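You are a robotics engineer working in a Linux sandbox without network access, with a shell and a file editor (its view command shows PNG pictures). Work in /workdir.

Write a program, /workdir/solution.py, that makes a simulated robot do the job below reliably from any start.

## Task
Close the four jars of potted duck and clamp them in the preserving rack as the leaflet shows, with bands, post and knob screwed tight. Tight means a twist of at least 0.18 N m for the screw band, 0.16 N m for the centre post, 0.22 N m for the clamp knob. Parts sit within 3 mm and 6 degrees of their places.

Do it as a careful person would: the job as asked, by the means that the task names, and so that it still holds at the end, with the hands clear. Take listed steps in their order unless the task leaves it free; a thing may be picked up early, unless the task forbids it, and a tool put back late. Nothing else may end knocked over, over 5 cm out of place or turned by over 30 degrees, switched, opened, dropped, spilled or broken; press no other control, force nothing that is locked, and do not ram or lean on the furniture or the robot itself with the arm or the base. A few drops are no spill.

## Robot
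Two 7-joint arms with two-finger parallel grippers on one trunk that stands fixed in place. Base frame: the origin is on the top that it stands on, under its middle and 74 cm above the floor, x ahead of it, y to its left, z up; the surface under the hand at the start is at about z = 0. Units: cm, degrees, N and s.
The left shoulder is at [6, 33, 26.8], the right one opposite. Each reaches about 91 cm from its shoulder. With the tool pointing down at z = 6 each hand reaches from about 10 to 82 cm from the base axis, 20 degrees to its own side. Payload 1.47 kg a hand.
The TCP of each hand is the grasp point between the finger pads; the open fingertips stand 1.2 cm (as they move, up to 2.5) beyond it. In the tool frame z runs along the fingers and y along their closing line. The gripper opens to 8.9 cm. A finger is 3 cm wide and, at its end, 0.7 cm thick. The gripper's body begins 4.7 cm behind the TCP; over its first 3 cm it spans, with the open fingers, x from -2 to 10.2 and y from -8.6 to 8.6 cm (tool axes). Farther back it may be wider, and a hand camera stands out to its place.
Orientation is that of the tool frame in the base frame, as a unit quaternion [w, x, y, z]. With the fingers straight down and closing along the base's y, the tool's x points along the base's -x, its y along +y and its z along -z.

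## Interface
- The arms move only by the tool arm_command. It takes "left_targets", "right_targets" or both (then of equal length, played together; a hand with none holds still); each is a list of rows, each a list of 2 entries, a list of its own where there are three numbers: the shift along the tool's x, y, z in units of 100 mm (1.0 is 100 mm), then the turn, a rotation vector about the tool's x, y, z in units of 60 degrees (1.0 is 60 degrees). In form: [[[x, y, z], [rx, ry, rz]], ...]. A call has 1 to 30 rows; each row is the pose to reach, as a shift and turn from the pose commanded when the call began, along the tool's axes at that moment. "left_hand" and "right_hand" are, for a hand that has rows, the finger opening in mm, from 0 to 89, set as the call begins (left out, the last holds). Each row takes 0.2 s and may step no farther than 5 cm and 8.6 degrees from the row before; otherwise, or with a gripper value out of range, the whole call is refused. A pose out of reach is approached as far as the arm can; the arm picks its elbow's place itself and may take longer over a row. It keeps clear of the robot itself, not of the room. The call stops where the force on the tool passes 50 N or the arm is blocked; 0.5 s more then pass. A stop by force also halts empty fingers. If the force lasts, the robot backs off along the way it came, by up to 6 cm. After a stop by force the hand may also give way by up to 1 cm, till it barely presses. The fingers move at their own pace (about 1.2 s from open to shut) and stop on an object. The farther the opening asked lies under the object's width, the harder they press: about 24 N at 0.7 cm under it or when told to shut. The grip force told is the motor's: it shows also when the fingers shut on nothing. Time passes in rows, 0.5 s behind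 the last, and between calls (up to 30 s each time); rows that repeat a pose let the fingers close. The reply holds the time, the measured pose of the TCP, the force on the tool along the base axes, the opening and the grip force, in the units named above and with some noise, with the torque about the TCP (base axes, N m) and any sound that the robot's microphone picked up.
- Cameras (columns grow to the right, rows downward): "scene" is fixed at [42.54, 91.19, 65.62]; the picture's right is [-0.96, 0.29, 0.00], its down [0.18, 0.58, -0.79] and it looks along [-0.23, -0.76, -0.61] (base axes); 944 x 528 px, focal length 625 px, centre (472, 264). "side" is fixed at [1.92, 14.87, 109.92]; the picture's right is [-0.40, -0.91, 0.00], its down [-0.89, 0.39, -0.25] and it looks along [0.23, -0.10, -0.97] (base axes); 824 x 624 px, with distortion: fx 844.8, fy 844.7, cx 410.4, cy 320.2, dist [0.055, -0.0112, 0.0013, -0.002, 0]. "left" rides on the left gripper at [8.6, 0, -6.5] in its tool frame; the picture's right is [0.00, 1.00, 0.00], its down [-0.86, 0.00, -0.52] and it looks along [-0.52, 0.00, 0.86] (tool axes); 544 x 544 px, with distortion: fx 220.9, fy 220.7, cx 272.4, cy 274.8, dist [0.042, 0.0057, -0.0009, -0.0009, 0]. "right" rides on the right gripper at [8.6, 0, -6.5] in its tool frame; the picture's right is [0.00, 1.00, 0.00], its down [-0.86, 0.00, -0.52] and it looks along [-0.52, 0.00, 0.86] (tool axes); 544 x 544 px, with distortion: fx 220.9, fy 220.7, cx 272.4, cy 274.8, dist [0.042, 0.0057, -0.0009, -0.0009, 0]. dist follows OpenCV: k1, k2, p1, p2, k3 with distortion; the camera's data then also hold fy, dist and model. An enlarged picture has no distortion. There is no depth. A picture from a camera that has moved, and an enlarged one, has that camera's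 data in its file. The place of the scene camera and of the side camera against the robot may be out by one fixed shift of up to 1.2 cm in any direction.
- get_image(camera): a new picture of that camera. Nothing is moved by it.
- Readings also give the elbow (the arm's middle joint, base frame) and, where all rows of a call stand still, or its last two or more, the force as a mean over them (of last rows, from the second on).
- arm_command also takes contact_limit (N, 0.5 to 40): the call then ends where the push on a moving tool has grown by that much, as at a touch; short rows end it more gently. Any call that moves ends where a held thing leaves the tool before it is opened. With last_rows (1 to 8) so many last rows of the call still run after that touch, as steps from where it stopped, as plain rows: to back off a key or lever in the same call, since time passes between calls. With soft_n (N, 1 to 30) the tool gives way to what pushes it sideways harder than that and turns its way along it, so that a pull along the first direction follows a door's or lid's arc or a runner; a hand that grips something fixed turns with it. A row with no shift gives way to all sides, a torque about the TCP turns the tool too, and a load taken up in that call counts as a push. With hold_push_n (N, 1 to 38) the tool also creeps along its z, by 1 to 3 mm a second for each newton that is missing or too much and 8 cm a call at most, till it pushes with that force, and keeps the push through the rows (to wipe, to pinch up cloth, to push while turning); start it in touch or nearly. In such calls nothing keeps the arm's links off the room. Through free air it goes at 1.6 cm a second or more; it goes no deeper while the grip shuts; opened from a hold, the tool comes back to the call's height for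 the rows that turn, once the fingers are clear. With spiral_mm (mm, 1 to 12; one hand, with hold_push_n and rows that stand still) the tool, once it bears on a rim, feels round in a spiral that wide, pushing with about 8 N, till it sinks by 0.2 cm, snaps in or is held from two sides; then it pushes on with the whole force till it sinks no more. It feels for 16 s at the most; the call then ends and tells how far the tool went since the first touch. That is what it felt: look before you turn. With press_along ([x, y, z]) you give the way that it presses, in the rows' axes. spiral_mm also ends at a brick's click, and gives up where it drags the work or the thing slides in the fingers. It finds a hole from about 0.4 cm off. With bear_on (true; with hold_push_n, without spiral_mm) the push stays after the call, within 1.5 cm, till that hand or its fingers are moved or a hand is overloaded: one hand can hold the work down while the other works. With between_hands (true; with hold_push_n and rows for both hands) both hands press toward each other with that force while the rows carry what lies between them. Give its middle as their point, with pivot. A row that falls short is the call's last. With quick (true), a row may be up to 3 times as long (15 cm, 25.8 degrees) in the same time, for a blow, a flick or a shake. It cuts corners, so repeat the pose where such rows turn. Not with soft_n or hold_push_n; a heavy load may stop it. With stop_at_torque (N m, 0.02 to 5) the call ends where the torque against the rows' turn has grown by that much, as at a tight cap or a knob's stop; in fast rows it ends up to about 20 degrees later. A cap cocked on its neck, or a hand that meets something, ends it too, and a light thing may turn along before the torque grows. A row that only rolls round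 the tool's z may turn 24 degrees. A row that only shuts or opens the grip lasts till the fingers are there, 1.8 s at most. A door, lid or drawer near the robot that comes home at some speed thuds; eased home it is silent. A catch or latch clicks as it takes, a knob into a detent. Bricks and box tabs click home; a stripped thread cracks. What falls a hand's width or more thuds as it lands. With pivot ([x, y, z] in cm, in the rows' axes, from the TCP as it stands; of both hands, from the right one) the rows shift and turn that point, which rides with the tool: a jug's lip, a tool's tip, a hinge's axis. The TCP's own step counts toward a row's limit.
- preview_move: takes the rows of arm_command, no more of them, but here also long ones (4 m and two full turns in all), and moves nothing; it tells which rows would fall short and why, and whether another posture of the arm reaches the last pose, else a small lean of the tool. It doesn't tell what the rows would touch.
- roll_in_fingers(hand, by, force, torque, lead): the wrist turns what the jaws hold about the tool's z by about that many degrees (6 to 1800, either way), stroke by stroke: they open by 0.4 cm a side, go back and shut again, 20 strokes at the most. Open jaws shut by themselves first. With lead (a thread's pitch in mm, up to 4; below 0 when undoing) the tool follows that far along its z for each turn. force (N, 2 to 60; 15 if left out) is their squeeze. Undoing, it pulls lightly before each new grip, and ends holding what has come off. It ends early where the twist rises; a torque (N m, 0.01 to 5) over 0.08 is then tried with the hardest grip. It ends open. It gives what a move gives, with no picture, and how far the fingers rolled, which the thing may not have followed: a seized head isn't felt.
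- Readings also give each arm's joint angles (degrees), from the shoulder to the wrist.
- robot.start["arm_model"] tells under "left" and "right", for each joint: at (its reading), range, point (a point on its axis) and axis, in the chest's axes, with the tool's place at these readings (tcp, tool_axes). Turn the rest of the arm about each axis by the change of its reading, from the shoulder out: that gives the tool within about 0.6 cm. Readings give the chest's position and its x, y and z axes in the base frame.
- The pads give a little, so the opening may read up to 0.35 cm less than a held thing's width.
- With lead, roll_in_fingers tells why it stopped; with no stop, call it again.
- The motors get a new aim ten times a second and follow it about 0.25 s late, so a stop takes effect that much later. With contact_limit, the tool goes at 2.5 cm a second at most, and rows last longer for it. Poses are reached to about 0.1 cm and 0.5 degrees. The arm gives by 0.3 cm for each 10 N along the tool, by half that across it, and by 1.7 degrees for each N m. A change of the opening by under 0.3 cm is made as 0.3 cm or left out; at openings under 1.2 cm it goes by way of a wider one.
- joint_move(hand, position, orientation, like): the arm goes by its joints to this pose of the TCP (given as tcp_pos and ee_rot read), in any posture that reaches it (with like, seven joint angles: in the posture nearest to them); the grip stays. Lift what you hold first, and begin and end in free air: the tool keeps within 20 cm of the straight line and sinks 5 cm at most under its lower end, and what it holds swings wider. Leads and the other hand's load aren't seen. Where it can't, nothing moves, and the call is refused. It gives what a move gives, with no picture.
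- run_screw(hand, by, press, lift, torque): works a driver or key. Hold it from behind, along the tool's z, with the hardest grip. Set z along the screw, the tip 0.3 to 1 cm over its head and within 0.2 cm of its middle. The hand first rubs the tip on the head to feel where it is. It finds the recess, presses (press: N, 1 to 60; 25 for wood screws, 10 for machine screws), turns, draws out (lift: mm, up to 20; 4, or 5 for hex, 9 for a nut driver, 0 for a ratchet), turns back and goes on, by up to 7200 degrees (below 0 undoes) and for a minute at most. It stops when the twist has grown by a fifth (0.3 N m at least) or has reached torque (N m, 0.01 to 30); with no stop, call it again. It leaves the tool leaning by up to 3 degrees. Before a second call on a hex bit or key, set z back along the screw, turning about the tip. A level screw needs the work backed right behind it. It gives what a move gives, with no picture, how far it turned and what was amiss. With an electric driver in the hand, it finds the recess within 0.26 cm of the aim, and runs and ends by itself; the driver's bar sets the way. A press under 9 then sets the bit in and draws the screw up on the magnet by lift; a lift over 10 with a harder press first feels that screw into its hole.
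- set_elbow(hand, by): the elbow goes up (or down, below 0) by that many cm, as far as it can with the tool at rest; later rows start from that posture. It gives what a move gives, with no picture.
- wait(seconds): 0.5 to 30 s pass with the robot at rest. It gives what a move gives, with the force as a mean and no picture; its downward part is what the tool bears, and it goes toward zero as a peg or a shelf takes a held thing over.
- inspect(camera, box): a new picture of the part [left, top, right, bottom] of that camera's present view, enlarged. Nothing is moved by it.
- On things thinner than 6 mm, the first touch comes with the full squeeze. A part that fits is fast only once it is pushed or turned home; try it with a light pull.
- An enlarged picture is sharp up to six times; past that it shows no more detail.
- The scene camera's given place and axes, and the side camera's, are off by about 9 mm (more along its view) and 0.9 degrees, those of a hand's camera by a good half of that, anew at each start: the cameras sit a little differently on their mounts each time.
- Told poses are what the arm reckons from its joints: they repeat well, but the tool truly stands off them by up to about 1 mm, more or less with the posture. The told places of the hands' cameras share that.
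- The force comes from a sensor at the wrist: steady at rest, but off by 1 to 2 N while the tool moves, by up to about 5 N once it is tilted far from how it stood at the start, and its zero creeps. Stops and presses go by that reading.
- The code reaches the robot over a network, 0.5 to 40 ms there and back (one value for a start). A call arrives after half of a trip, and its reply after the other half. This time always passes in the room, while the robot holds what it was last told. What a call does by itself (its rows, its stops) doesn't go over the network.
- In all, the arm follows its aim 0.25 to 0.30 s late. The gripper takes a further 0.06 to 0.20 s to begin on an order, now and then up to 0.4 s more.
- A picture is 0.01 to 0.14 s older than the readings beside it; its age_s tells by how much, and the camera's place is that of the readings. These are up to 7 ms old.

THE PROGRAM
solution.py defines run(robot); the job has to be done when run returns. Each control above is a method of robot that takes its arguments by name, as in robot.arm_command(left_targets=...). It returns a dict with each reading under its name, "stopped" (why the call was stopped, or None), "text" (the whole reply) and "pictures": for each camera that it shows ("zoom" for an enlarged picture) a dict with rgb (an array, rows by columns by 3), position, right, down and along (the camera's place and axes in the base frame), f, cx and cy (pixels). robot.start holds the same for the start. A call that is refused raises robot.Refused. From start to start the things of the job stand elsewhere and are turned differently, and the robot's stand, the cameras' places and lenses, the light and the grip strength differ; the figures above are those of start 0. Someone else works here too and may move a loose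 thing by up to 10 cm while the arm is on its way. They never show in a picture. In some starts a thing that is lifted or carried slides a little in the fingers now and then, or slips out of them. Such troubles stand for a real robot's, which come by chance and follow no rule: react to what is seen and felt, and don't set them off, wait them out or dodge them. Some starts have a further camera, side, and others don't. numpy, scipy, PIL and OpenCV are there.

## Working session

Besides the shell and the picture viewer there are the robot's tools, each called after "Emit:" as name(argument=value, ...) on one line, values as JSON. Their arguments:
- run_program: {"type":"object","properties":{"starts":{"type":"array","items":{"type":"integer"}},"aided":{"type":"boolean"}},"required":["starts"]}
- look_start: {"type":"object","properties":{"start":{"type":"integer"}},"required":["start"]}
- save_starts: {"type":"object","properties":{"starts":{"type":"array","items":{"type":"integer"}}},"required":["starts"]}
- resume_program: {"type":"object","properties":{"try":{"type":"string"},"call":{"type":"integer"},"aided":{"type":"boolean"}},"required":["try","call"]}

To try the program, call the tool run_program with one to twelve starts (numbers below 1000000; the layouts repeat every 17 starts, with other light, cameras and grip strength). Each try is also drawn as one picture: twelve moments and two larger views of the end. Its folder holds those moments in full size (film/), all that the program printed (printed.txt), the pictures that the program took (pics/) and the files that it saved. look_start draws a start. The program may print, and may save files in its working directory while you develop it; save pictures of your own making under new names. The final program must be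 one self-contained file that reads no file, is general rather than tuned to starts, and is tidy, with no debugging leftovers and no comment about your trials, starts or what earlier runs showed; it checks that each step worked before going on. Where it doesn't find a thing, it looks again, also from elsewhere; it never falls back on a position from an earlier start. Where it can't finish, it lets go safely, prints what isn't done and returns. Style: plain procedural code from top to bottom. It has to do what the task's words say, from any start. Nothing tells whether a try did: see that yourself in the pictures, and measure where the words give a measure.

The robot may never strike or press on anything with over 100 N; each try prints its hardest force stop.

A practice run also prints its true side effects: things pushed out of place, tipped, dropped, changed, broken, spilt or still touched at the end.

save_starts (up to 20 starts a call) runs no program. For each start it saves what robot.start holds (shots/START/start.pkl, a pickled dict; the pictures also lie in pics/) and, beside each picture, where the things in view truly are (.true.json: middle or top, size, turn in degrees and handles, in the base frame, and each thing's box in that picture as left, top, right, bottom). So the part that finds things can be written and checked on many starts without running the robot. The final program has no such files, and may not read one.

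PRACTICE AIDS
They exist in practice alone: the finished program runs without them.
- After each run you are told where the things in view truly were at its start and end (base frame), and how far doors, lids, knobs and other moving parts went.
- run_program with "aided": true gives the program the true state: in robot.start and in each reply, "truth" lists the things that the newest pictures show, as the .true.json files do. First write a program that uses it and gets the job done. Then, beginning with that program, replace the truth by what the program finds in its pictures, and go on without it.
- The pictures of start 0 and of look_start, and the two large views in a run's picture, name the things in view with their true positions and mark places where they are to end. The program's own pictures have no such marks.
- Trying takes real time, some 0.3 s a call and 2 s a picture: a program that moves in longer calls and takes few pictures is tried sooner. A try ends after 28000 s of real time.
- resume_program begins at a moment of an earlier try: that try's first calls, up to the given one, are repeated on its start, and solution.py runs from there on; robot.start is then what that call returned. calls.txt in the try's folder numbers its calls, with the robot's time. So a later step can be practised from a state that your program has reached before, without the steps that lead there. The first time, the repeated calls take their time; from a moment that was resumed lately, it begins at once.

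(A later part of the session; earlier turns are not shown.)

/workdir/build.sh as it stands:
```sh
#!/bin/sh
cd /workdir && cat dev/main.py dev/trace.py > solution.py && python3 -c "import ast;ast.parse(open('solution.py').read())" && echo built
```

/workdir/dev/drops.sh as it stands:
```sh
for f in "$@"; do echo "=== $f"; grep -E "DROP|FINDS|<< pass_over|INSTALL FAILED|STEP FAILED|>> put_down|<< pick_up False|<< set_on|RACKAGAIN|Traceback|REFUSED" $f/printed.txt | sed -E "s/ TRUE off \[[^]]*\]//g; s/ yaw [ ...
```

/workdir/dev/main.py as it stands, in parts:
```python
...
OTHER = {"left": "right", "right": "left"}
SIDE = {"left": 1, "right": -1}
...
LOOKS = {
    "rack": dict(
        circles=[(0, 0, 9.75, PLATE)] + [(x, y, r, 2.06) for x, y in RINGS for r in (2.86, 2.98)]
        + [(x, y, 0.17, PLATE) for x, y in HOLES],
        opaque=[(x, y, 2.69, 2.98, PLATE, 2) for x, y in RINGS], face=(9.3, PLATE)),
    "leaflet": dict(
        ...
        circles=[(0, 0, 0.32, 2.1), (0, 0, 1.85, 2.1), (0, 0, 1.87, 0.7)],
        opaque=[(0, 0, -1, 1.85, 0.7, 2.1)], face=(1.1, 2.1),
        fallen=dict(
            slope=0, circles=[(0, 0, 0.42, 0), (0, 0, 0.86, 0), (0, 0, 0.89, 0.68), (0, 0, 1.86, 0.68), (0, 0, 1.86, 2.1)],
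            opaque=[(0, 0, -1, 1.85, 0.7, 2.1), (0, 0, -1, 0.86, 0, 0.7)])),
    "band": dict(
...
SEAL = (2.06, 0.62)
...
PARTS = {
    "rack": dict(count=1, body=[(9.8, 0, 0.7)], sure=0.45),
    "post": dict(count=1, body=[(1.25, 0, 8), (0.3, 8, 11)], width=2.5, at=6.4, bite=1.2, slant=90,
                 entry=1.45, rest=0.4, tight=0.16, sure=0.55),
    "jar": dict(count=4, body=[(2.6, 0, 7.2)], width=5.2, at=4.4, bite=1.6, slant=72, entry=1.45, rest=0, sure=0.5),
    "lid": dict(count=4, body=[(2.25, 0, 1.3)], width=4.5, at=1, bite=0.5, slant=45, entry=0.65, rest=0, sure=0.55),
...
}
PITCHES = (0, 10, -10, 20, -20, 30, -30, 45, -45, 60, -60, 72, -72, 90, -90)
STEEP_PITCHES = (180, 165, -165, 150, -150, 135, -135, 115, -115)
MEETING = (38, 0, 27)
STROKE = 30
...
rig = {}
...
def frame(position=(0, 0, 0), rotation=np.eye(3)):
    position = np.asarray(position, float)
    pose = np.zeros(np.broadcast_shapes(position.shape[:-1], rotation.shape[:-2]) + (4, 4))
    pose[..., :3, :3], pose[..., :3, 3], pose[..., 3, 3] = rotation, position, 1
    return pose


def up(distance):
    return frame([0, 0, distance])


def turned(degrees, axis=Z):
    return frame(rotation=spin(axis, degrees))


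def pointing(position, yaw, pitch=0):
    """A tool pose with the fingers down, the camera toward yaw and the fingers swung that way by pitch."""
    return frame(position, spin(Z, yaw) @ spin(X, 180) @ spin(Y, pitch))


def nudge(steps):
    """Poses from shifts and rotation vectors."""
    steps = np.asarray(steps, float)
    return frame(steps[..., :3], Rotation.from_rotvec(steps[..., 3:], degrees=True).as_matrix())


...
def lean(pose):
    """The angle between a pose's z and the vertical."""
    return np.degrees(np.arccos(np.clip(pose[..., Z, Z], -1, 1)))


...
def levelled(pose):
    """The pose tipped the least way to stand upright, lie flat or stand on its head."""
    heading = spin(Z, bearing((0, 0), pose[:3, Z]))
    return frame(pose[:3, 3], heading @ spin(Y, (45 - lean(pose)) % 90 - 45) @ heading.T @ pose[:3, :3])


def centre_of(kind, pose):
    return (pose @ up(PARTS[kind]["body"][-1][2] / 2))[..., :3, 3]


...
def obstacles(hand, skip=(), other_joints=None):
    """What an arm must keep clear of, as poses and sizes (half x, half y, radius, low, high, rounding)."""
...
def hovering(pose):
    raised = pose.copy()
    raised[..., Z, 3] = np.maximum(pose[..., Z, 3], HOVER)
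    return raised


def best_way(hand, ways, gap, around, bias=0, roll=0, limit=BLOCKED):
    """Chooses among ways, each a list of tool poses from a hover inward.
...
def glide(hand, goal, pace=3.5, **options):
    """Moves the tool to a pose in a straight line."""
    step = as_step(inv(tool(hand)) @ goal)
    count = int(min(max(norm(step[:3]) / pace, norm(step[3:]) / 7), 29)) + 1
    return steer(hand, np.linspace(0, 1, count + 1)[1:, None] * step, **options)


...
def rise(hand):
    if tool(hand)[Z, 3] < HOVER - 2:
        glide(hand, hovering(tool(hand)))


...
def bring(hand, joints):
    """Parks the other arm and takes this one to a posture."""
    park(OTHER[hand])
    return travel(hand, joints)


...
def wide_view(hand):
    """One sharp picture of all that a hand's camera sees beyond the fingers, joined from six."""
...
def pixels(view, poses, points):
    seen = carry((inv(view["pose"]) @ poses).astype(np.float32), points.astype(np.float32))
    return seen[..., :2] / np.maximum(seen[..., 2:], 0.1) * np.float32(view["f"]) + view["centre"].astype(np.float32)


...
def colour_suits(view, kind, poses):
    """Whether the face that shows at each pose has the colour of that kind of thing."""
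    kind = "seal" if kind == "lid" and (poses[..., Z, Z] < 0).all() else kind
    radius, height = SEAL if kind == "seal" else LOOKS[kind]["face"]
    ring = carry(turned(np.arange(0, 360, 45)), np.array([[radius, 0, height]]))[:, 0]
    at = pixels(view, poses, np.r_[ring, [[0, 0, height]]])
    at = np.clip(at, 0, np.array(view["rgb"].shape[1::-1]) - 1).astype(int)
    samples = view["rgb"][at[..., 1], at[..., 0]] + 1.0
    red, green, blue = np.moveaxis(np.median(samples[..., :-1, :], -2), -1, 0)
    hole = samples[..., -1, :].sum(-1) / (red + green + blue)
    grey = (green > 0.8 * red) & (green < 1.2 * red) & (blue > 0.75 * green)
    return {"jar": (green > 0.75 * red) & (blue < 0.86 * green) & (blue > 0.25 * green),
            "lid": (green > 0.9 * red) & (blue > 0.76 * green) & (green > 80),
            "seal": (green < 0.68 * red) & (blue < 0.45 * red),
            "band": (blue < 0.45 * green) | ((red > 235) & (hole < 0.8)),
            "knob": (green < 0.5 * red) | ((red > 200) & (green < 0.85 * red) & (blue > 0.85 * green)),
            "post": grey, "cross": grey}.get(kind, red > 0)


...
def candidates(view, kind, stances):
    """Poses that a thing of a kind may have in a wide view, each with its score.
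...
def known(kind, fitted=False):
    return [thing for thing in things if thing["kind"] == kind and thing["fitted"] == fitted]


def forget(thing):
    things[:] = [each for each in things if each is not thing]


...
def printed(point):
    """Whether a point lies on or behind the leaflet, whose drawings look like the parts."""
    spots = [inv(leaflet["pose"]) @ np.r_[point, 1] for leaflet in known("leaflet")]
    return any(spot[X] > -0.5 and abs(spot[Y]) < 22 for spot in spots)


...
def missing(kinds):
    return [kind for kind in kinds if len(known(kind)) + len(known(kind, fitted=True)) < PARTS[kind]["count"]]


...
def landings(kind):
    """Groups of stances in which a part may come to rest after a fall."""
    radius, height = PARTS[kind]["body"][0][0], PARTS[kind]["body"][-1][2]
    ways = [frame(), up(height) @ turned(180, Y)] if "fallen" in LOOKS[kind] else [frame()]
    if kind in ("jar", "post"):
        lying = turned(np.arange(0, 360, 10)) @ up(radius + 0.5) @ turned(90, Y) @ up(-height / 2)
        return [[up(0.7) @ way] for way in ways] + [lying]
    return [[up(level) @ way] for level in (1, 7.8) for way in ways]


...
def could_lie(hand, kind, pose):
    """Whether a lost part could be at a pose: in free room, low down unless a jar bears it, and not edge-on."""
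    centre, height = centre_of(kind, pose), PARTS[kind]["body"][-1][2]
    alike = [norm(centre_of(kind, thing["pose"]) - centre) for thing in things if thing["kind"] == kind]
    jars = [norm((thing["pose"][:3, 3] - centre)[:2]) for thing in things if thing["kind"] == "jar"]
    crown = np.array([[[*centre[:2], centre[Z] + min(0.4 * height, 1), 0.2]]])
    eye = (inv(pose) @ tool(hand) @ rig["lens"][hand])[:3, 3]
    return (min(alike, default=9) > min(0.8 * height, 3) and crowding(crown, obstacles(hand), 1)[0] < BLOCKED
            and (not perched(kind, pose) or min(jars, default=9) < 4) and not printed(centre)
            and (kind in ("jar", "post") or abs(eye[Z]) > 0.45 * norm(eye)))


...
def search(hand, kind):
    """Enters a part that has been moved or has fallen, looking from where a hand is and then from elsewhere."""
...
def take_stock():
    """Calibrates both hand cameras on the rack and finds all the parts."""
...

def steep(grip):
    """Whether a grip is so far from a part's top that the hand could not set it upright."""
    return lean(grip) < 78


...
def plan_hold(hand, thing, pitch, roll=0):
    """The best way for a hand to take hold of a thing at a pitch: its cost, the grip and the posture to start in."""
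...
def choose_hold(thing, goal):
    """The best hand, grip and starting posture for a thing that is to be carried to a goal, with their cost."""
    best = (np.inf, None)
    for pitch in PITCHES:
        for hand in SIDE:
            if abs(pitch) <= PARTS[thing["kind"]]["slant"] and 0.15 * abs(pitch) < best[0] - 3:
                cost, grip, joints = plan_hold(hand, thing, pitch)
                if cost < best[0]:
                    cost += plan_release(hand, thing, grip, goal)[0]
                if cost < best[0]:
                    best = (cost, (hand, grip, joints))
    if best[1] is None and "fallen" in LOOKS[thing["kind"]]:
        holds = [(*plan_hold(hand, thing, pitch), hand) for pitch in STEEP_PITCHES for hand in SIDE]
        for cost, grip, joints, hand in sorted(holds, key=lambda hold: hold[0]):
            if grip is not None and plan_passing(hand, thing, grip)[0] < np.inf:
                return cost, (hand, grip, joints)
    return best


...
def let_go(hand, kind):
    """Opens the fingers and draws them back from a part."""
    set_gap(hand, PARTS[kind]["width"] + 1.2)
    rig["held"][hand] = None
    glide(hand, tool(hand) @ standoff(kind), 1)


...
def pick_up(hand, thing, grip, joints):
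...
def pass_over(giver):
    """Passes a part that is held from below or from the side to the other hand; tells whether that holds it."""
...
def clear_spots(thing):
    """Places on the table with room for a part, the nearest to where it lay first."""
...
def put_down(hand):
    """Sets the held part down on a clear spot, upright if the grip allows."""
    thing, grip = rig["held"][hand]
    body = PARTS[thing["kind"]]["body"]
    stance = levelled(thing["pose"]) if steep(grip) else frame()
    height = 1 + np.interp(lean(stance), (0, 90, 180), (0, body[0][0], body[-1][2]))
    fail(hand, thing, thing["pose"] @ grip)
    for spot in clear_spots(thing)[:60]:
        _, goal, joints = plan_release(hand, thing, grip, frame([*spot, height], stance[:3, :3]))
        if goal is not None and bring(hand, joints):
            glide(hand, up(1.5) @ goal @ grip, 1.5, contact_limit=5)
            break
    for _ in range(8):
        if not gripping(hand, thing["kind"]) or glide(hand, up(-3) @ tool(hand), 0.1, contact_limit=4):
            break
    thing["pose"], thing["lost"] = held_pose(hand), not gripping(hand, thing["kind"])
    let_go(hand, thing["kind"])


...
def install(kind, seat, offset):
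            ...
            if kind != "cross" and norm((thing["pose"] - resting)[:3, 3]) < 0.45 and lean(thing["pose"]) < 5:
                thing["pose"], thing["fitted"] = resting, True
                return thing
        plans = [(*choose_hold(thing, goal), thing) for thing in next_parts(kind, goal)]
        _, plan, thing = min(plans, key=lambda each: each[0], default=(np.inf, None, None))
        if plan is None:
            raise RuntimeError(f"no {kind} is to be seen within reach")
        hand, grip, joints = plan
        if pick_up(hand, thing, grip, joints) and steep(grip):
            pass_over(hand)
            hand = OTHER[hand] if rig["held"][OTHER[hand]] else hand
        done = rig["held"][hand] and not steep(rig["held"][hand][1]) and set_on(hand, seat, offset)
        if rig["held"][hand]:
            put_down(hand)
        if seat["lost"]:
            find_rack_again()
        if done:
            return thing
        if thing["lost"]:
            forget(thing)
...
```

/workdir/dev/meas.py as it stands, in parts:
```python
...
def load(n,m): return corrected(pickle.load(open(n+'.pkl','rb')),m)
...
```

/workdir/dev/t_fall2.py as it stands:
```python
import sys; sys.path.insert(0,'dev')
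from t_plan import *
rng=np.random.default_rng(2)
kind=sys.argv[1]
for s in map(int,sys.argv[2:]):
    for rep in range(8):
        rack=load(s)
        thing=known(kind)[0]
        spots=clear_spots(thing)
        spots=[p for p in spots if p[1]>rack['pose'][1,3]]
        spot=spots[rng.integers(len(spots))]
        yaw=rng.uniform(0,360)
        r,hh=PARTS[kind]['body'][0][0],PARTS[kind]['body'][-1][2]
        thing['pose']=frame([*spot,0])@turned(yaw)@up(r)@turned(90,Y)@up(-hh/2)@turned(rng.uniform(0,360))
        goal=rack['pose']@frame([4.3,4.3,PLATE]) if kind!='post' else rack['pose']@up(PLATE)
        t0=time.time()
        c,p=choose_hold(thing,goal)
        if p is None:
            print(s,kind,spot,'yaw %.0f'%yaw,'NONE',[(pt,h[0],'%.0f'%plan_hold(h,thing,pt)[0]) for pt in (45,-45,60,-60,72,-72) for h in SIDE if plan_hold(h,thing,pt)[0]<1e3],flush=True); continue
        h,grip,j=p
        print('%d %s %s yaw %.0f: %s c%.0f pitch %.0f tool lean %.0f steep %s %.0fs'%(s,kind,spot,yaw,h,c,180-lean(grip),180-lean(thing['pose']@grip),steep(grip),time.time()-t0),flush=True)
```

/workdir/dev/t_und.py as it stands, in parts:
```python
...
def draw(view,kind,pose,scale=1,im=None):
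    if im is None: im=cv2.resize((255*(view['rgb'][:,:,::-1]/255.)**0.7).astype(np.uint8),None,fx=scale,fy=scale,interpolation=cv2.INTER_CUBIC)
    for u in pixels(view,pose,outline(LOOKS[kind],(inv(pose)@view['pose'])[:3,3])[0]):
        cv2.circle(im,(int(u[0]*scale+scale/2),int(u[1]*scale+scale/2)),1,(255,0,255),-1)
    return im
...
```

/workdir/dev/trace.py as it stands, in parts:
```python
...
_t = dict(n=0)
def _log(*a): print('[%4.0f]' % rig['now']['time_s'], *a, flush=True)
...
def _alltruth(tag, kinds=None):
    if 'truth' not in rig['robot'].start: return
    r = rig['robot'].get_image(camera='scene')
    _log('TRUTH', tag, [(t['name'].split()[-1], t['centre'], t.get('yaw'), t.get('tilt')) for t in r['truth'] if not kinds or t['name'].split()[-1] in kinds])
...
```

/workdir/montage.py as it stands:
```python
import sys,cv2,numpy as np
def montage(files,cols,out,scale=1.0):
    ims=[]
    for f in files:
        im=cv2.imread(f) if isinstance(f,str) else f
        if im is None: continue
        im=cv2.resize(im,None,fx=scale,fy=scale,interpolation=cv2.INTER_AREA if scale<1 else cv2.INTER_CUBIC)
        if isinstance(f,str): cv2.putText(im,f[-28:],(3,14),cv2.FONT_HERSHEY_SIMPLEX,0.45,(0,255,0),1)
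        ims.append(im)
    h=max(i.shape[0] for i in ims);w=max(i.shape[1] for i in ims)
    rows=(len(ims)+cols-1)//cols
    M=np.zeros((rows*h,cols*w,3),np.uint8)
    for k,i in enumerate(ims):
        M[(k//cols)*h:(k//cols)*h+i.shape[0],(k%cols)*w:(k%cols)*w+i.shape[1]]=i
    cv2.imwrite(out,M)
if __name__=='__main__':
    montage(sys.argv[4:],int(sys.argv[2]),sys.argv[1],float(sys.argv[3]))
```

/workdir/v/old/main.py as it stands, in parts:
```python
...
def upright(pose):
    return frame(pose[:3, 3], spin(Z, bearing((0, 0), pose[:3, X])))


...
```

```bash
cd /workdir && ls runs/026_start11/film | head -20; python montage.py v/m.png 2 0.9 $(for s in 7 11 14; do ls runs/026_start$s/film/* | tail -1; done)
```

```text
00_0s.png
01_75s.png
02_165s.png
03_446s.png
04_721s.png
05_956s.png
06_1142s.png
07_1272s.png
08_1522s.png
09_1732s.png
10_1975s.png
11_2105s.png
```

View /workdir/v/m.png

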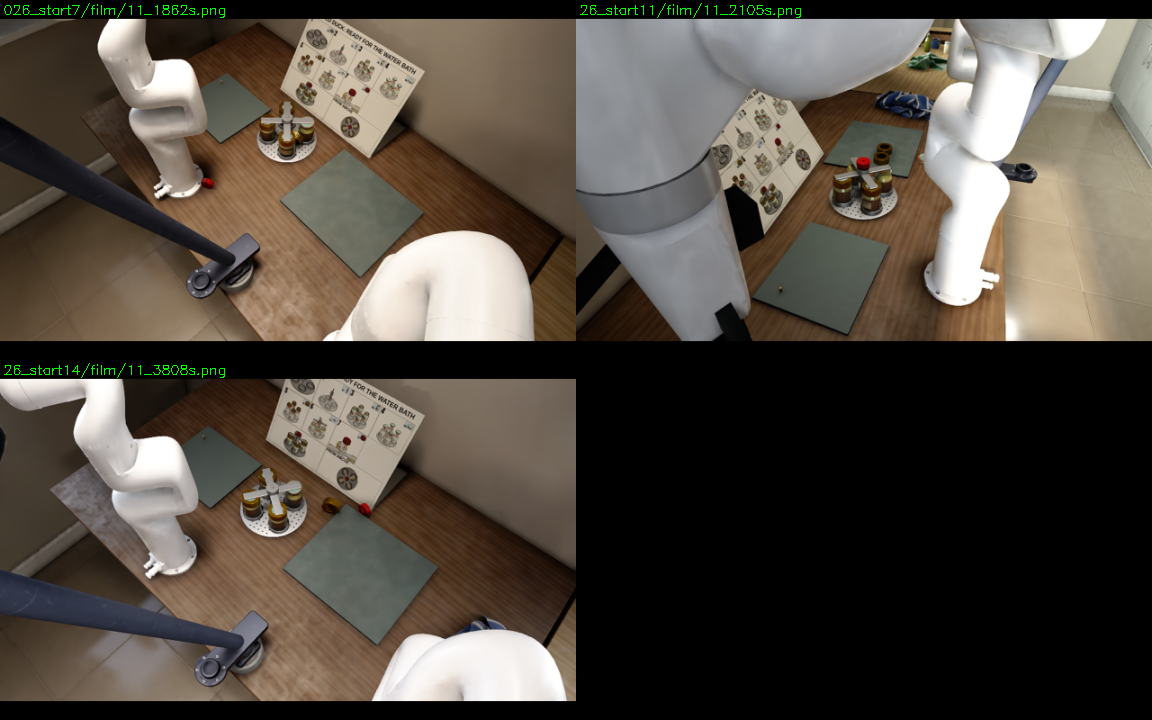

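```bash
cd /workdir && cat dev/t_stray.py dev/t_und.py | head -70; ls runs/026_start14/pics | wc -l; ls runs/026_start14/pics | sed -n '1,12p'; grep -n "MOUNT" runs/026_start14/printed.txt runs/026_start7/printed.txt; sed -n '1,8p' runs/026_start14/calls.txt | cut -c1-200; awk '/^\[1856\]/{p=1} p' runs/026_start14/printed.txt | grep -E "FINDS.*'|pick_up|put_down|>> search" | sed -E "s/ TRUE off \[[^]]*\]//g; s/ yaw [-0-9.]+//g; s/ +/ /g" | grep -v TRUTH | cut -c1-150 | head -24
```

```text
import sys,glob,re,time; sys.path.insert(0,'dev'); sys.path.insert(0,'.')
from t_und import *
for run in sys.argv[1:]:
  drops={int(m[1]):m for m in re.finditer(r'DROP (\d+) (\w+) from.*?lands (\[.*?\]) tilt (\d+)',open(run+'/printed.txt').read())}
  for f in sorted(glob.glob(run+'/d*_wide.pkl')):
    n,kind=f.split('/')[-1].split('_')[:2]; m=drops[int(n[1:])]; c=np.array(eval(m[3]))
    if c[2]<-5: continue
    v=loadv(f[:-4]); t0=time.time(); found=sorted([e for st in landings(kind) for e in candidates(v,kind,st)],key=lambda e:-e[1]); t0=time.time()-t0
    pickle.dump(found,open(f[:-4]+'_strays.pk','wb'))
    others=[np.array(t['centre']) for t in v['truth'] if kind in t['name'] and norm(c-t['centre'])>0.5]
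    good=[(p,s) for p,s in found if norm(centre_of(kind,p)-c)<2]
    bad=[(p,s) for p,s in found if norm(centre_of(kind,p)-c)>=2 and all(norm(centre_of(kind,p)-o)>2 for o in others)]
    cv=loadv(f[:-8]+'close0')
    print(run[-2:],n,kind,'tilt',m[4],'z',c[2],'| good',['%.2f %.0f %.1f > %.2f %.0f %.1f'%(s,lean(p),norm(centre_of(kind,p)-c),r[1],lean(r[0]),norm(centre_of(kind,r[0])-c)) for p,s in good[:3] for r in [refit(cv,kind,p,0.5)]],'| bad',['%.2f %s %.0f'%(s,centre_of(kind,p).round(0),lean(p)) for p,s in bad[:3]],'%.0fs'%t0,flush=True)
import sys,pickle; sys.path.insert(0,'dev')
from main import *
import main
np.set_printoptions(precision=2,suppress=True,linewidth=200)
def loadv(name):
    d=pickle.load(open(name+'.pkl','rb')); rgb=cv2.imread(name+'.png')[:,:,::-1].copy()
    return dict(pose=d['pose'],f=d['f'],centre=d['centre'],rgb=rgb,distances=edge_distances(rgb),truth=d['truth'])
def draw(view,kind,pose,scale=1,im=None):
    if im is None: im=cv2.resize((255*(view['rgb'][:,:,::-1]/255.)**0.7).astype(np.uint8),None,fx=scale,fy=scale,interpolation=cv2.INTER_CUBIC)
    for u in pixels(view,pose,outline(LOOKS[kind],(inv(pose)@view['pose'])[:3,3])[0]):
        cv2.circle(im,(int(u[0]*scale+scale/2),int(u[1]*scale+scale/2)),1,(255,0,255),-1)
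    return im
def edgesim(view): return cv2.cvtColor((255*(view['distances'].min(0)<0.5)).astype(np.uint8),cv2.COLOR_GRAY2BGR)
3896
000_left.json
000_left.png
000_right.json
000_right.png
000_scene.json
000_scene.png
000_side.json
000_side.png
004_zoom.json
004_zoom.png
005_zoom.json
005_zoom.png
runs/026_start14/printed.txt:24:[  39] MOUNT left True [-0.3544, 0.4015, 0.6783, 0.1688, 0.0208, 0.2037]
runs/026_start14/printed.txt:43:[  72] MOUNT right True [-0.0886, -0.0585, 0.2935, 0.0188, 0.0973, 0.082]
runs/026_start7/printed.txt:25:[  36] MOUNT left True [-0.0362, -0.0887, 0.2633, -0.1601, -0.3806, 0.5439]
runs/026_start7/printed.txt:44:[  68] MOUNT right True [0.6503, 0.2524, -0.1557, -0.036, -0.0039, -0.4393]
1 3.6 s joint_move
2 8.5 s joint_move
3 8.6 s inspect
4 8.6 s inspect
5 8.6 s inspect
6 8.6 s inspect
7 8.6 s inspect
8 8.7 s inspect
[1908] >> search left band
[1916] FINDS left band ['[32.06 17.72 9.82] lean 173 0.69 tilt 0']
[1993] >> pick_up right band [31.94 17.67 10.87] lean 173.1 pitch 180
[2005] << pick_up False
[2005] >> search right band
[2022] FINDS left band ['[32.07 17.72 9.65] lean 173 0.67 tilt 0']
[2108] >> pick_up right band [31.95 17.67 10.69] lean 172.7 pitch 180
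[2122] << pick_up False
[2122] >> search right band
[2142] FINDS left band ['[32.04 17.69 9.94] lean 173 0.68 tilt 0']
[2224] >> pick_up right band [31.92 17.64 10.98] lean 172.9 pitch 180
[2236] << pick_up False
[2236] >> search right band
[2253] FINDS left band ['[32.07 17.71 9.97] lean 173 0.68 tilt 0']
[2330] >> pick_up right band [31.95 17.66 11.01] lean 173.1 pitch 180
[2341] << pick_up False
[2341] >> search right band
[2357] FINDS left band ['[32.04 17.7 10.02] lean 173 0.68 tilt 0']
[2432] >> pick_up right band [31.91 17.66 11.06] lean 172.6 pitch 180
[2443] << pick_up False
[2443] >> search right band
[2459] FINDS left band ['[32.08 17.66 9.82] lean 173 0.68 tilt 0']
[2542] >> pick_up right band [31.97 17.59 10.86] lean 172.7 pitch 180
[2555] << pick_up False
```

```bash
cd /workdir && python - <<'E'
s=open('dev/main.py').read()
def rep(a,b):
    global s
    assert s.count(a)==1,(s.count(a),a)
    s=s.replace(a,b)
rep('''PITCHES = (0, 10, -10, 20, -20, 30, -30, 45, -45, 60, -60, 72, -72, 90, -90)
STEEP_PITCHES = (180, 165, -165, 150, -150, 135, -135, 115, -115)
''','''PITCHES = [0] + [sign * pitch for pitch in (10, 20, 30, 45, 60, 72, 90, 115, 135, 150, 165) for sign in (1, -1)] + [180]
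''')
rep('''def steep(grip):
    """Whether a grip is so far from a part's top that the hand could not set it upright."""
    return lean(grip) < 78
''','''def steep(thing, grip):
    """Whether a grip is so far from a part's top that the hand could not set it in its place."""
    return 180 - lean(grip) > PARTS[thing["kind"]]["slant"] + 20
''')
rep('''        holds = [(*plan_hold(hand, thing, pitch), hand) for pitch in STEEP_PITCHES for hand in SIDE]
        for cost, grip, joints, hand in sorted(holds, key=lambda hold: hold[0]):
            if grip is not None and plan_passing''','''        holds = [(*plan_hold(hand, thing, pitch), hand) for pitch in PITCHES for hand in SIDE]
        for cost, grip, joints, hand in sorted(holds, key=lambda hold: hold[0]):
            if grip is not None and steep(thing, grip) and plan_passing''')
rep('''stance = levelled(thing["pose"]) if steep(grip) else frame()''','''stance = levelled(thing["pose"]) if steep(thing, grip) else frame()''')
rep('''joints) and steep(grip):''','''joints) and steep(thing, grip):''')
rep('''not steep(rig["held"][hand][1])''','''not steep(*rig["held"][hand])''')
rep('''    if kind in ("jar", "post"):
        lying = turned(np.arange(0, 360, 10)) @ up(radius + 0.5) @ turned(90, Y) @ up(-height / 2)
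        return [[up(0.7) @ way] for way in ways] + [lying]
    return [[up(level) @ way] for level in (1, 7.8) for way in ways]
''','''    levels = (0.7,) if kind in ("jar", "post") else (1, 7.8)
    lying = turned(np.arange(0, 360, 10)) @ up(radius + 0.5) @ turned(90, Y) @ up(-height / 2)
    return [[up(level) @ way] for level in levels for way in ways] + [lying] * (kind not in ("lid", "cross"))
''')
rep("(min(alike, default=9) > min(0.8 * height, 3) and","(min(alike, default=9) > 3 and")
rep('''(kind in ("jar", "post") or abs(eye[Z]) > 0.45 * norm(eye))''','''(kind != "lid" or abs(eye[Z]) > 0.45 * norm(eye))''')
rep('''    radius, height = SEAL if kind == "seal" else LOOKS[kind]["face"]
''','''    radius, height = SEAL if kind == "seal" else LOOKS[kind]["face"]
    if kind in ("band", "knob") and (np.abs(poses[..., Z, Z]) < 0.5).all():
        radius, height = 1, PARTS[kind]["at"]
''')
rep('''        opaque=[(0, 0, -1, 1.85, 0.7, 2.1)], face=(1.1, 2.1),
''','''        walls=[(1.86, 0.7, 2.1)], opaque=[(0, 0, -1, 1.85, 0.7, 2.1)], face=(1.1, 2.1),
''')
rep('''            opaque=[(0, 0, -1, 1.85, 0.7, 2.1), (0, 0, -1, 0.86, 0, 0.7)])),''','''            walls=[(1.86, 0.7, 2.1)], opaque=[(0, 0, -1, 1.85, 0.7, 2.1), (0, 0, -1, 0.86, 0, 0.7)])),''')
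open('dev/main.py','w').write(s)
E
sed -i 's/not steep(rig\[.held.\]\[hand\]\[1\])/not steep(*rig["held"][hand])/' dev/x3.py; sed -i 's/steep(grip)/steep(thing,grip)/g' dev/t_fall.py dev/t_fall2.py
cat > dev/t_edge.py <<'E'
import sys,json,re,ast,time; sys.path.insert(0,'dev')
from t_und import *
run,kind,t0,t1=sys.argv[1],sys.argv[2],float(sys.argv[3]),float(sys.argv[4]); c=np.array(eval(sys.argv[5]))
mount={m[1]:nudge(ast.literal_eval(m[2])) for m in re.finditer(r'MOUNT (\w+) True (\[.*\])',open(run+'/printed.txt').read())}
calls=[l.split() for l in open(run+'/calls.txt')]
def shot(n,cam='zoom'):
    d=json.load(open('%s/pics/%03d_%s.json'%(run,n,cam))); d['rgb']=cv2.imread('%s/pics/%03d_%s.png'%(run,n,cam))[:,:,::-1].copy(); return d
print(list(shot(4).keys()))
hands=[(float(m[1]),m[2]) for m in re.finditer(r'\[ *(\d+)\] FINDS (\w+)',open(run+'/printed.txt').read())]
rig.update(mount=mount,lens=dict.fromkeys(SIDE,frame()))
ims=[]
for i,l in enumerate(calls):
    if t0<float(l[1])<t1 and l[3]=='inspect' and calls[i-1][3]!='inspect' and all(k[3]=='inspect' for k in calls[i:i+6]):
        it=iter(range(int(l[0])+1,int(l[0])+7)); main.enlarged=lambda h,b: shot(next(it))
        hand=min(hands,key=lambda h:abs(h[0]-float(l[1])))[1]
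        try: v=wide_view(hand)
        except Exception as e: print('skip',e); continue
        at=pixels(v,frame(),c[None])[0]
        if not (20<at[0]<1620 and 20<at[1]<1040): continue
        t=time.time(); found=candidates(v,kind,landings(kind)[-1])
        good=[(p,s) for p,s in found if norm(centre_of(kind,p)-c)<2.5]
        print(l[1],hand,at,'good',['%.2f lean %.0f off %.1f col %s'%(s,lean(p),norm(centre_of(kind,p)-c),colour_suits(v,kind,p)) for p,s in good[:2]],'bad',['%.2f %s'%(s,centre_of(kind,p).round(0)) for p,s in found if norm(centre_of(kind,p)-c)>=2.5][:4],'%.0fs'%(time.time()-t),flush=True)
        im=draw(v,kind,good[0][0],2) if good else cv2.resize(v['rgb'][:,:,::-1],None,fx=2,fy=2)
        ims.append(cv2.getRectSubPix(im,(260,260),(2*float(at[0]),2*float(at[1]))))
cv2.imwrite(sys.argv[6],np.hstack(ims))
E
(OMP_NUM_THREADS=1 python dev/t_edge.py runs/026_start14 band 1273 1360 "[45.2,10.8,2.6]" v/e1.png > v/e1.txt 2>&1 &) ; OMP_NUM_THREADS=1 python dev/t_edge.py runs/026_start14 knob 3743 3802 "[51.5,2.4,1.8]" v/e2.png;  OMP_NUM_THREADS=1 python dev/t_edge.py runs/026_start7 knob 1796 1856 "[10.7,26.2,1.8]" v/e3.png; sleep 5; cat v/e1.txt
```

```text
['position', 'right', 'down', 'along', 'f', 'cx', 'cy', 'age_s', 'rgb']
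3746.1 left [1050.77  874.52] good [] bad ['0.59 [60. 33.  2.]', '0.58 [56. 12.  2.]', '0.54 [46. 12.  3.]', '0.53 [32. 29.  1.]'] 4s
skip [Errno 2] No such file or directory: 'runs/026_start14/pics/2882_zoom.json'
skip [Errno 2] No such file or directory: 'runs/026_start14/pics/2892_zoom.json'
skip [Errno 2] No such file or directory: 'runs/026_start14/pics/2900_zoom.json'
skip [Errno 2] No such file or directory: 'runs/026_start14/pics/2907_zoom.json'
skip [Errno 2] No such file or directory: 'runs/026_start14/pics/2922_zoom.json'
skip [Errno 2] No such file or directory: 'runs/026_start14/pics/2930_zoom.json'
skip [Errno 2] No such file or directory: 'runs/026_start14/pics/2943_zoom.json'
3801.0 right [1026.58  275.45] good ['0.80 lean 91 off 0.6 col True'] bad ['0.51 [57. 12.  2.]', '0.46 [46. 10.  4.]', '0.43 [46. 10.  3.]'] 8s
['position', 'right', 'down', 'along', 'f', 'cx', 'cy', 'age_s', 'rgb']
skip [Errno 2] No such file or directory: 'runs/026_start14/pics/694_zoom.json'
skip [Errno 2] No such file or directory: 'runs/026_start14/pics/703_zoom.json'
skip [Errno 2] No such file or directory: 'runs/026_start14/pics/713_zoom.json'
skip [Errno 2] No such file or directory: 'runs/026_start14/pics/727_zoom.json'
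skip [Errno 2] No such file or directory: 'runs/026_start14/pics/734_zoom.json'
skip [Errno 2] No such file or directory: 'runs/026_start14/pics/742_zoom.json'
skip [Errno 2] No such file or directory: 'runs/026_start14/pics/754_zoom.json'
skip [Errno 2] No such file or directory: 'runs/026_start14/pics/764_zoom.json'
1353.2 right [1529.63  373.46] good ['0.51 lean 84 off 2.4 col True'] bad ['0.64 [27. 25.  3.]', '0.62 [34. 24.  3.]', '0.60 [28. 27.  3.]', '0.56 [34. 18.  3.]'] 10sTraceback (most recent call last):
  File "/workdir/dev/t_edge.py", line 8, in <module>
    print(list(shot(4).keys()))
               ~~~~^^^
  File "/workdir/dev/t_edge.py", line 7, in shot
    d=json.load(open('%s/pics/%03d_%s.json'%(run,n,cam))); d['rgb']=cv2.imread('%s/pics/%03d_%s.png'%(run,n,cam))[:,:,::-1].copy(); return d
                ~~~~^^^^^^^^^^^^^^^^^^^^^^^^^^^^^^^^^^^^
FileNotFoundError: [Errno 2] No such file or directory: 'runs/026_start7/pics/004_zoom.json'
```

```bash
cd /workdir && ls runs/026_start14/pics | grep json | sort -n | sed -n '4,24p' | tr '\n' ' '; echo; head -24 runs/026_start14/calls.txt | awk '{printf "%s:%s ", $1,$4}'; echo; ls runs/026_start14/pics | grep json | sort -n | awk -F_ '$1>2865&&$1<2900' | tr '\n' ' '; awk '$1>2865&&$1<2900{printf "%s:%s ", $1,$4}' runs/026_start14/calls.txt
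```

```text
000_side.json 004_zoom.json 005_zoom.json 006_zoom.json 007_zoom.json 008_zoom.json 009_zoom.json 010_zoom.json 014_zoom.json 019_zoom.json 023_zoom.json 028_zoom.json 032_zoom.json 038_zoom.json 043_zoom.json 047_zoom.json 052_zoom.json 055_zoom.json 062_zoom.json 063_zoom.json 064_zoom.json 
1:joint_move 2:joint_move 3:inspect 4:inspect 5:inspect 6:inspect 7:inspect 8:inspect 9:inspect 10:joint_move 11:joint_move 12:inspect 13:joint_move 14:arm_command 15:joint_move 16:inspect 17:joint_move 18:joint_move 19:inspect 20:joint_move 21:arm_command 22:joint_move 23:inspect 24:joint_move 
2869_scene.json 2870_scene.json 2872_zoom.json 2873_zoom.json 2874_zoom.json 2875_zoom.json 2876_zoom.json 2877_zoom.json 2878_zoom.json 2883_zoom.json 2885_zoom.json 2891_zoom.json 2894_zoom.json 2895_zoom.json 2897_zoom.json 2866:arm_command 2867:arm_command 2868:get_image 2869:get_image 2870:arm_command 2871:inspect 2872:inspect 2873:inspect 2874:inspect 2875:inspect 2876:inspect 2877:inspect 2878:inspect 2879:joint_move 2880:joint_move 2881:inspect 2882:inspect 2883:inspect 2884:inspect 2885:inspect 2886:inspect 2887:inspect 2888:joint_move 2889:joint_move 2890:inspect 2891:inspect 2892:inspect 2893:inspect 2894:inspect 2895:inspect 2896:joint_move 2897:joint_move 2898:joint_move 2899:inspect 
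```

```bash
cd /workdir && cat > dev/x4.py <<'E'

# ================= experiment: parts stood on their edge =================
def _save(view, name, truth):
    cv2.imwrite(name + '.png', view['rgb'][:, :, ::-1])
    pickle.dump(dict(pose=view['pose'], f=view['f'], centre=view['centre'], truth=truth), open(name + '.pkl', 'wb'))
_wide = wide_view
def wide_view(hand):
    v = _wide(hand)
    if _t.get('tag'): _save(v, 'e%s_%d_wide' % (_t['tag'], _t['n']), _t['truth'])
    return v
def assemble():
    take_stock()
    rack = known('rack')[0]
    rng = np.random.default_rng(int(abs(rack['pose'][0, 3] * 1000)))
    goal = rack['pose'] @ frame([4.3, 4.3, 6.7])
    for n, kind in enumerate(['band', 'knob', 'band', 'knob', 'band']):
        if missing([kind]): continue
        thing = known(kind)[0]
        _, plan = choose_hold(thing, goal)
        if plan is None: continue
        hand, grip, joints = plan
        if not pick_up(hand, thing, grip, joints): continue
        spots = clear_spots(thing)
        for k in rng.permutation(len(spots))[:40]:
            pose = pointing([*spots[k], 7.5], rng.uniform(0, 360), 84)
            cost, _, j = best_way(hand, [[hovering(pose), pose]], 6.5, obstacles(hand, [thing]))
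            if j and cost < 12 and bring(hand, j[0]): break
        glide(hand, pose, 1.5, contact_limit=6)
        let_go(hand, kind); rig['robot'].wait(seconds=3); rise(hand)
        forget(thing); _log('DROP', kind, pose[:3, 3]); _alltruth('after drop', (kind,))
        _t['tag'] = '%d_%s' % (n, kind)
        for _ in range(3):
            if missing([kind]): search(hand, kind)
            if missing([kind]): break
            thing = known(kind)[-1]
            _, plan = choose_hold(thing, goal)
            if plan is None: _log('INSTALL FAILED no plan'); break
            hand, grip, joints = plan
            ok = pick_up(hand, thing, grip, joints)
            if ok and steep(thing, grip):
                pass_over(hand); hand = OTHER[hand] if rig['held'][OTHER[hand]] else hand
            if rig['held'][hand]: put_down(hand); _alltruth('after drop and put down', (kind,))
            if thing['lost']: forget(thing)
            if ok: break
        _t['tag'] = None
def report(): pass
def _things(): pass
E
cat dev/main.py dev/trace.py dev/x4.py > solution.py && python3 -c "import ast;ast.parse(open('solution.py').read())"
```

```text
(no output)
```

Emit:
run_program(starts=[1,6], aided=true)

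```text
start 1: the program ran to its end; ended at 732 s after 595 calls; force stops 0; side effects: none; picture: runs/027_start1/film.png
truly, at the start (base frame, cm): preserving rack middle [35.6, 20.1, 1.0], turned -85.0 degrees; potted duck jar middle [30.6, 62.7, 4.1], turned 48.0 degrees; glass lid middle [17.2, -4.4, 0.7], turned -97.0 degrees; potted duck jar middle [23.4, 53.3, 4.5], turned -132.0 degrees; glass lid middle [31.6, -17.4, 1.6], turned -113.0 degrees; potted duck jar middle [22.2, 39.2, 4.5], turned -40.0 degrees; glass lid middle [14.0, 2.8, 0.7], turned -146.0 degrees; potted duck jar middle [30.7, 50.5, 4.5], turned 176.0 degrees; glass lid middle [6.6, -18.8, 0.7], turned 147.0 degrees; hold-down cross middle [44.3, -1.3, 1.8], turned -90.0 degrees; screw band middle [39.8, -24.0, 1.8], turned -152.0 degrees; screw band middle [33.7, -4.1, 2.0], turned 90.0 degrees; screw band middle [40.0, -13.8, 2.0], turned -93.0 degrees; screw band middle [50.3, -24.1, 1.6], turned 163.0 degrees; centre post middle [40.4, 55.7, 6.4], turned 82.0 degrees; clamp knob middle [48.0, -14.5, 2.0], turned 117.0 degrees
truly, at the end (base frame, cm): preserving rack middle [35.6, 20.1, 1.0], turned -85.0 degrees; potted duck jar middle [30.6, 62.7, 4.1], turned 48.0 degrees; glass lid middle [17.2, -4.4, 0.7], turned -97.0 degrees; potted duck jar middle [23.4, 53.3, 4.5], turned -132.0 degrees; glass lid middle [31.6, -17.4, 1.6], turned -113.0 degrees; potted duck jar middle [22.2, 39.2, 4.5], turned -40.0 degrees; glass lid middle [14.0, 2.8, 0.7], turned -146.0 degrees; potted duck jar middle [30.7, 50.5, 4.5], turned 176.0 degrees; glass lid middle [6.6, -18.8, 0.7], turned 147.0 degrees; hold-down cross middle [44.3, -1.3, 1.8], turned -90.0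 degrees; screw band middle [39.8, -24.0, 1.8], turned -152.0 degrees; screw band middle [32.1, 1.0, 2.0], turned -141.0 degrees; screw band middle [6.6, 23.5, 2.6], turned 138.0 degrees; screw band middle [50.3, -24.1, 1.6], turned 163.0 degrees; centre post middle [40.4, 55.7, 6.4], turned 82.0 degrees; clamp knob middle [-0.9, 12.5, 1.9], turned 145.0 degrees
, -152.0, 18), ('band', [32.1, 1.0, 2.0], -141.0, 0), ('band', [6.6, 23.5, 2.6], 138.0, 90), ('band', [50.3, -24.1, 1.6], 163.0, 13)]
[ 727] arm_c l  [32.11, 1.08, 22.0] q [45, -10, 6, 129, 2, 61, -116] gap 6.34 F [1.2, 1.0, 0.3] Tz 0.0   stops so far: 1
[ 729] joint l  [30.0, 37.59, 32.0] q [-6, -46, -4, 139, -2, 87, -60] gap 6.34 F [0.8, 0.7, -0.2] Tz 0.0   stops so far: 1
[ 732] joint l  [28.09, 73.95, 36.05] q [-50, -2, -12, 98, 0, 85, 0] gap 6.34 F [0.8, 0.8, 0.5] Tz 0.0   stops so far: 1
------------------------------------------------------------------------------------------------------------------------------------------------------------------------------------------------------------------------------------------------------------------------------------------------------------------------------------------------------------------------------------------------------------------------------------------------------------------------------------------------------------------------------------------------------------------------------------------------------------------------------------------------------------------------------------------------------------------------------------------------------------------------------------------------------------------------------------------------------------------------------------------------------------------------------------------------------------------------------------------------------------------------------------------------------------------------------------------------------------------------------------------------------------------------------------------------------------------------------------------------------------------------------------------------------------------------------------------------------------------------------------------------------------------------------------------------------------------------------------------------------------------------------------------------------------------------------------------------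--------------------------------------------------------------------------------------------------------------------------------------------------------------------------------------------------------------------------------------------------------------------------------------------------------------------------------------------------------------------------------------------------------------------------------------------------------------------------------

start 6: the program ran to its end; ended at 1022 s after 609 calls; force stops 0; side effects: none; picture: runs/027_start6/film.png
truly, at the start (base frame, cm): preserving rack middle [33.8, 10.2, 1.0], turned -85.0 degrees; potted duck jar middle [26.0, 48.7, 4.5], turned 31.0 degrees; glass lid middle [21.9, -5.8, 1.2], turned -82.0 degrees; potted duck jar middle [25.1, 30.3, 4.5], turned 94.0 degrees; glass lid middle [25.8, -22.8, 1.6], turned -155.0 degrees; potted duck jar middle [46.5, 28.0, 4.2], turned -165.0 degrees; glass lid middle [8.3, -16.9, 0.7], turned 79.0 degrees; potted duck jar middle [34.4, 27.8, 4.5], turned 142.0 degrees; glass lid middle [15.9, -24.8, 0.7], turned -35.0 degrees; hold-down cross middle [43.8, -11.0, 1.8], turned -90.0 degrees; screw band middle [33.2, -6.0, 2.0], turned 90.0 degrees; screw band middle [33.2, -13.8, 2.0], turned 90.0 degrees; screw band middle [48.6, -33.4, 1.7], turned -5.0 degrees; screw band middle [33.2, -29.4, 2.0], turned 90.0 degrees; centre post middle [39.8, 48.0, 6.4], turned 90.0 degrees; clamp knob middle [40.5, -29.1, 2.0], turned 118.0 degrees
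truly, at the end (base frame, cm): preserving rack middle [33.8, 10.2, 1.0], turned -85.0 degrees; potted duck jar middle [26.0, 48.7, 4.5], turned 31.0 degrees; glass lid middle [21.8, -5.8, 1.2], turned -82.0 degrees; potted duck jar middle [25.1, 30.3, 4.5], turned 94.0 degrees; glass lid middle [25.8, -22.8, 1.6], turned -155.0 degrees; potted duck jar middle [46.5, 28.0, 4.2], turned -165.0 degrees; glass lid middle [8.3, -16.9, 0.7], turned 79.0 degrees; potted duck jar middle [34.4, 27.8, 4.5], turned 142.0 degrees; glass lid middle [15.9, -24.8, 0.7], turned -35.0 degrees; hold-down cross middle [43.8, -11.0, 1.8], turned -90.0 degrees; screw band middle [25.1, 21.6, 1.1], turned -128.0 degrees; screw band middle [21.4, 2.3, 1.1], turned 57.0 degrees; screw band middle [48.6, -33.4, 1.7], turned -5.0 degrees; screw band middle [40.5, -25.7, 2.0], turned 58.0 degrees; centre post middle [39.8, 48.0, 6.4], turned 90.0 degrees; clamp knob middle [32.8, -22.2, 2.0], turned 114.0 degrees
3.4, 1.7], -5.0, 17), ('band', [40.5, -25.7, 2.0], 58.0, 0)]
[1014] arm_c l  [40.56, -25.74, 21.94] q [58, 49, 3, 46, -2, 85, -75] gap 6.28 F [0.3, 0.1, -1.1] Tz -0.02   
[1017] joint l  [34.31, 24.14, 31.97] q [10, -36, 6, 133, 1, 83, -22] gap 6.28 F [0.3, 0.0, -0.8] Tz -0.01   
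[1020] joint l  [28.02, 73.9, 35.98] q [-49, -3, -12, 98, -1, 84, 1] gap 6.28 F [0.4, 0.0, -1.0] Tz -0.01   
[1022] joint r  [27.95, -74.0, 36.01] q [-74, -2, 11, 98, 1, 84, 0] gap 6.28 F [-0.3, 0.2, -0.2] Tz -0.01   
--------------------------------------------------------------------------------------------------------------------------------------------------------------------------------------------------------------------------------------------------------------------------------------------------------------------------------------------------------------------------------------------------------------------------------------------------------------------------------------------------------------------------------------------------------------------------------------------------------------------------------------------------------------------------------------------------------------------------------------------------------------------------------------------------------------------------------------------------------------------------------------------------------------------------------------------------------------------------------------------------------------------------------------------------------------------------------------------------------------------------------------------------------------------------------------------------------------------------------------------------------------------------------------------------------------------------------------------------------------------------------------------------------------------------------------------------------------------------------------------------------------------------------------------------------------------------------------------------------------------------------------------------------------------------------------------------------------------------------------------------------------------------------------------------------------------------------------------------------------------------------------------------------------------------------------------------------------------------------------------------------------------------------------------------------------------------------
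```

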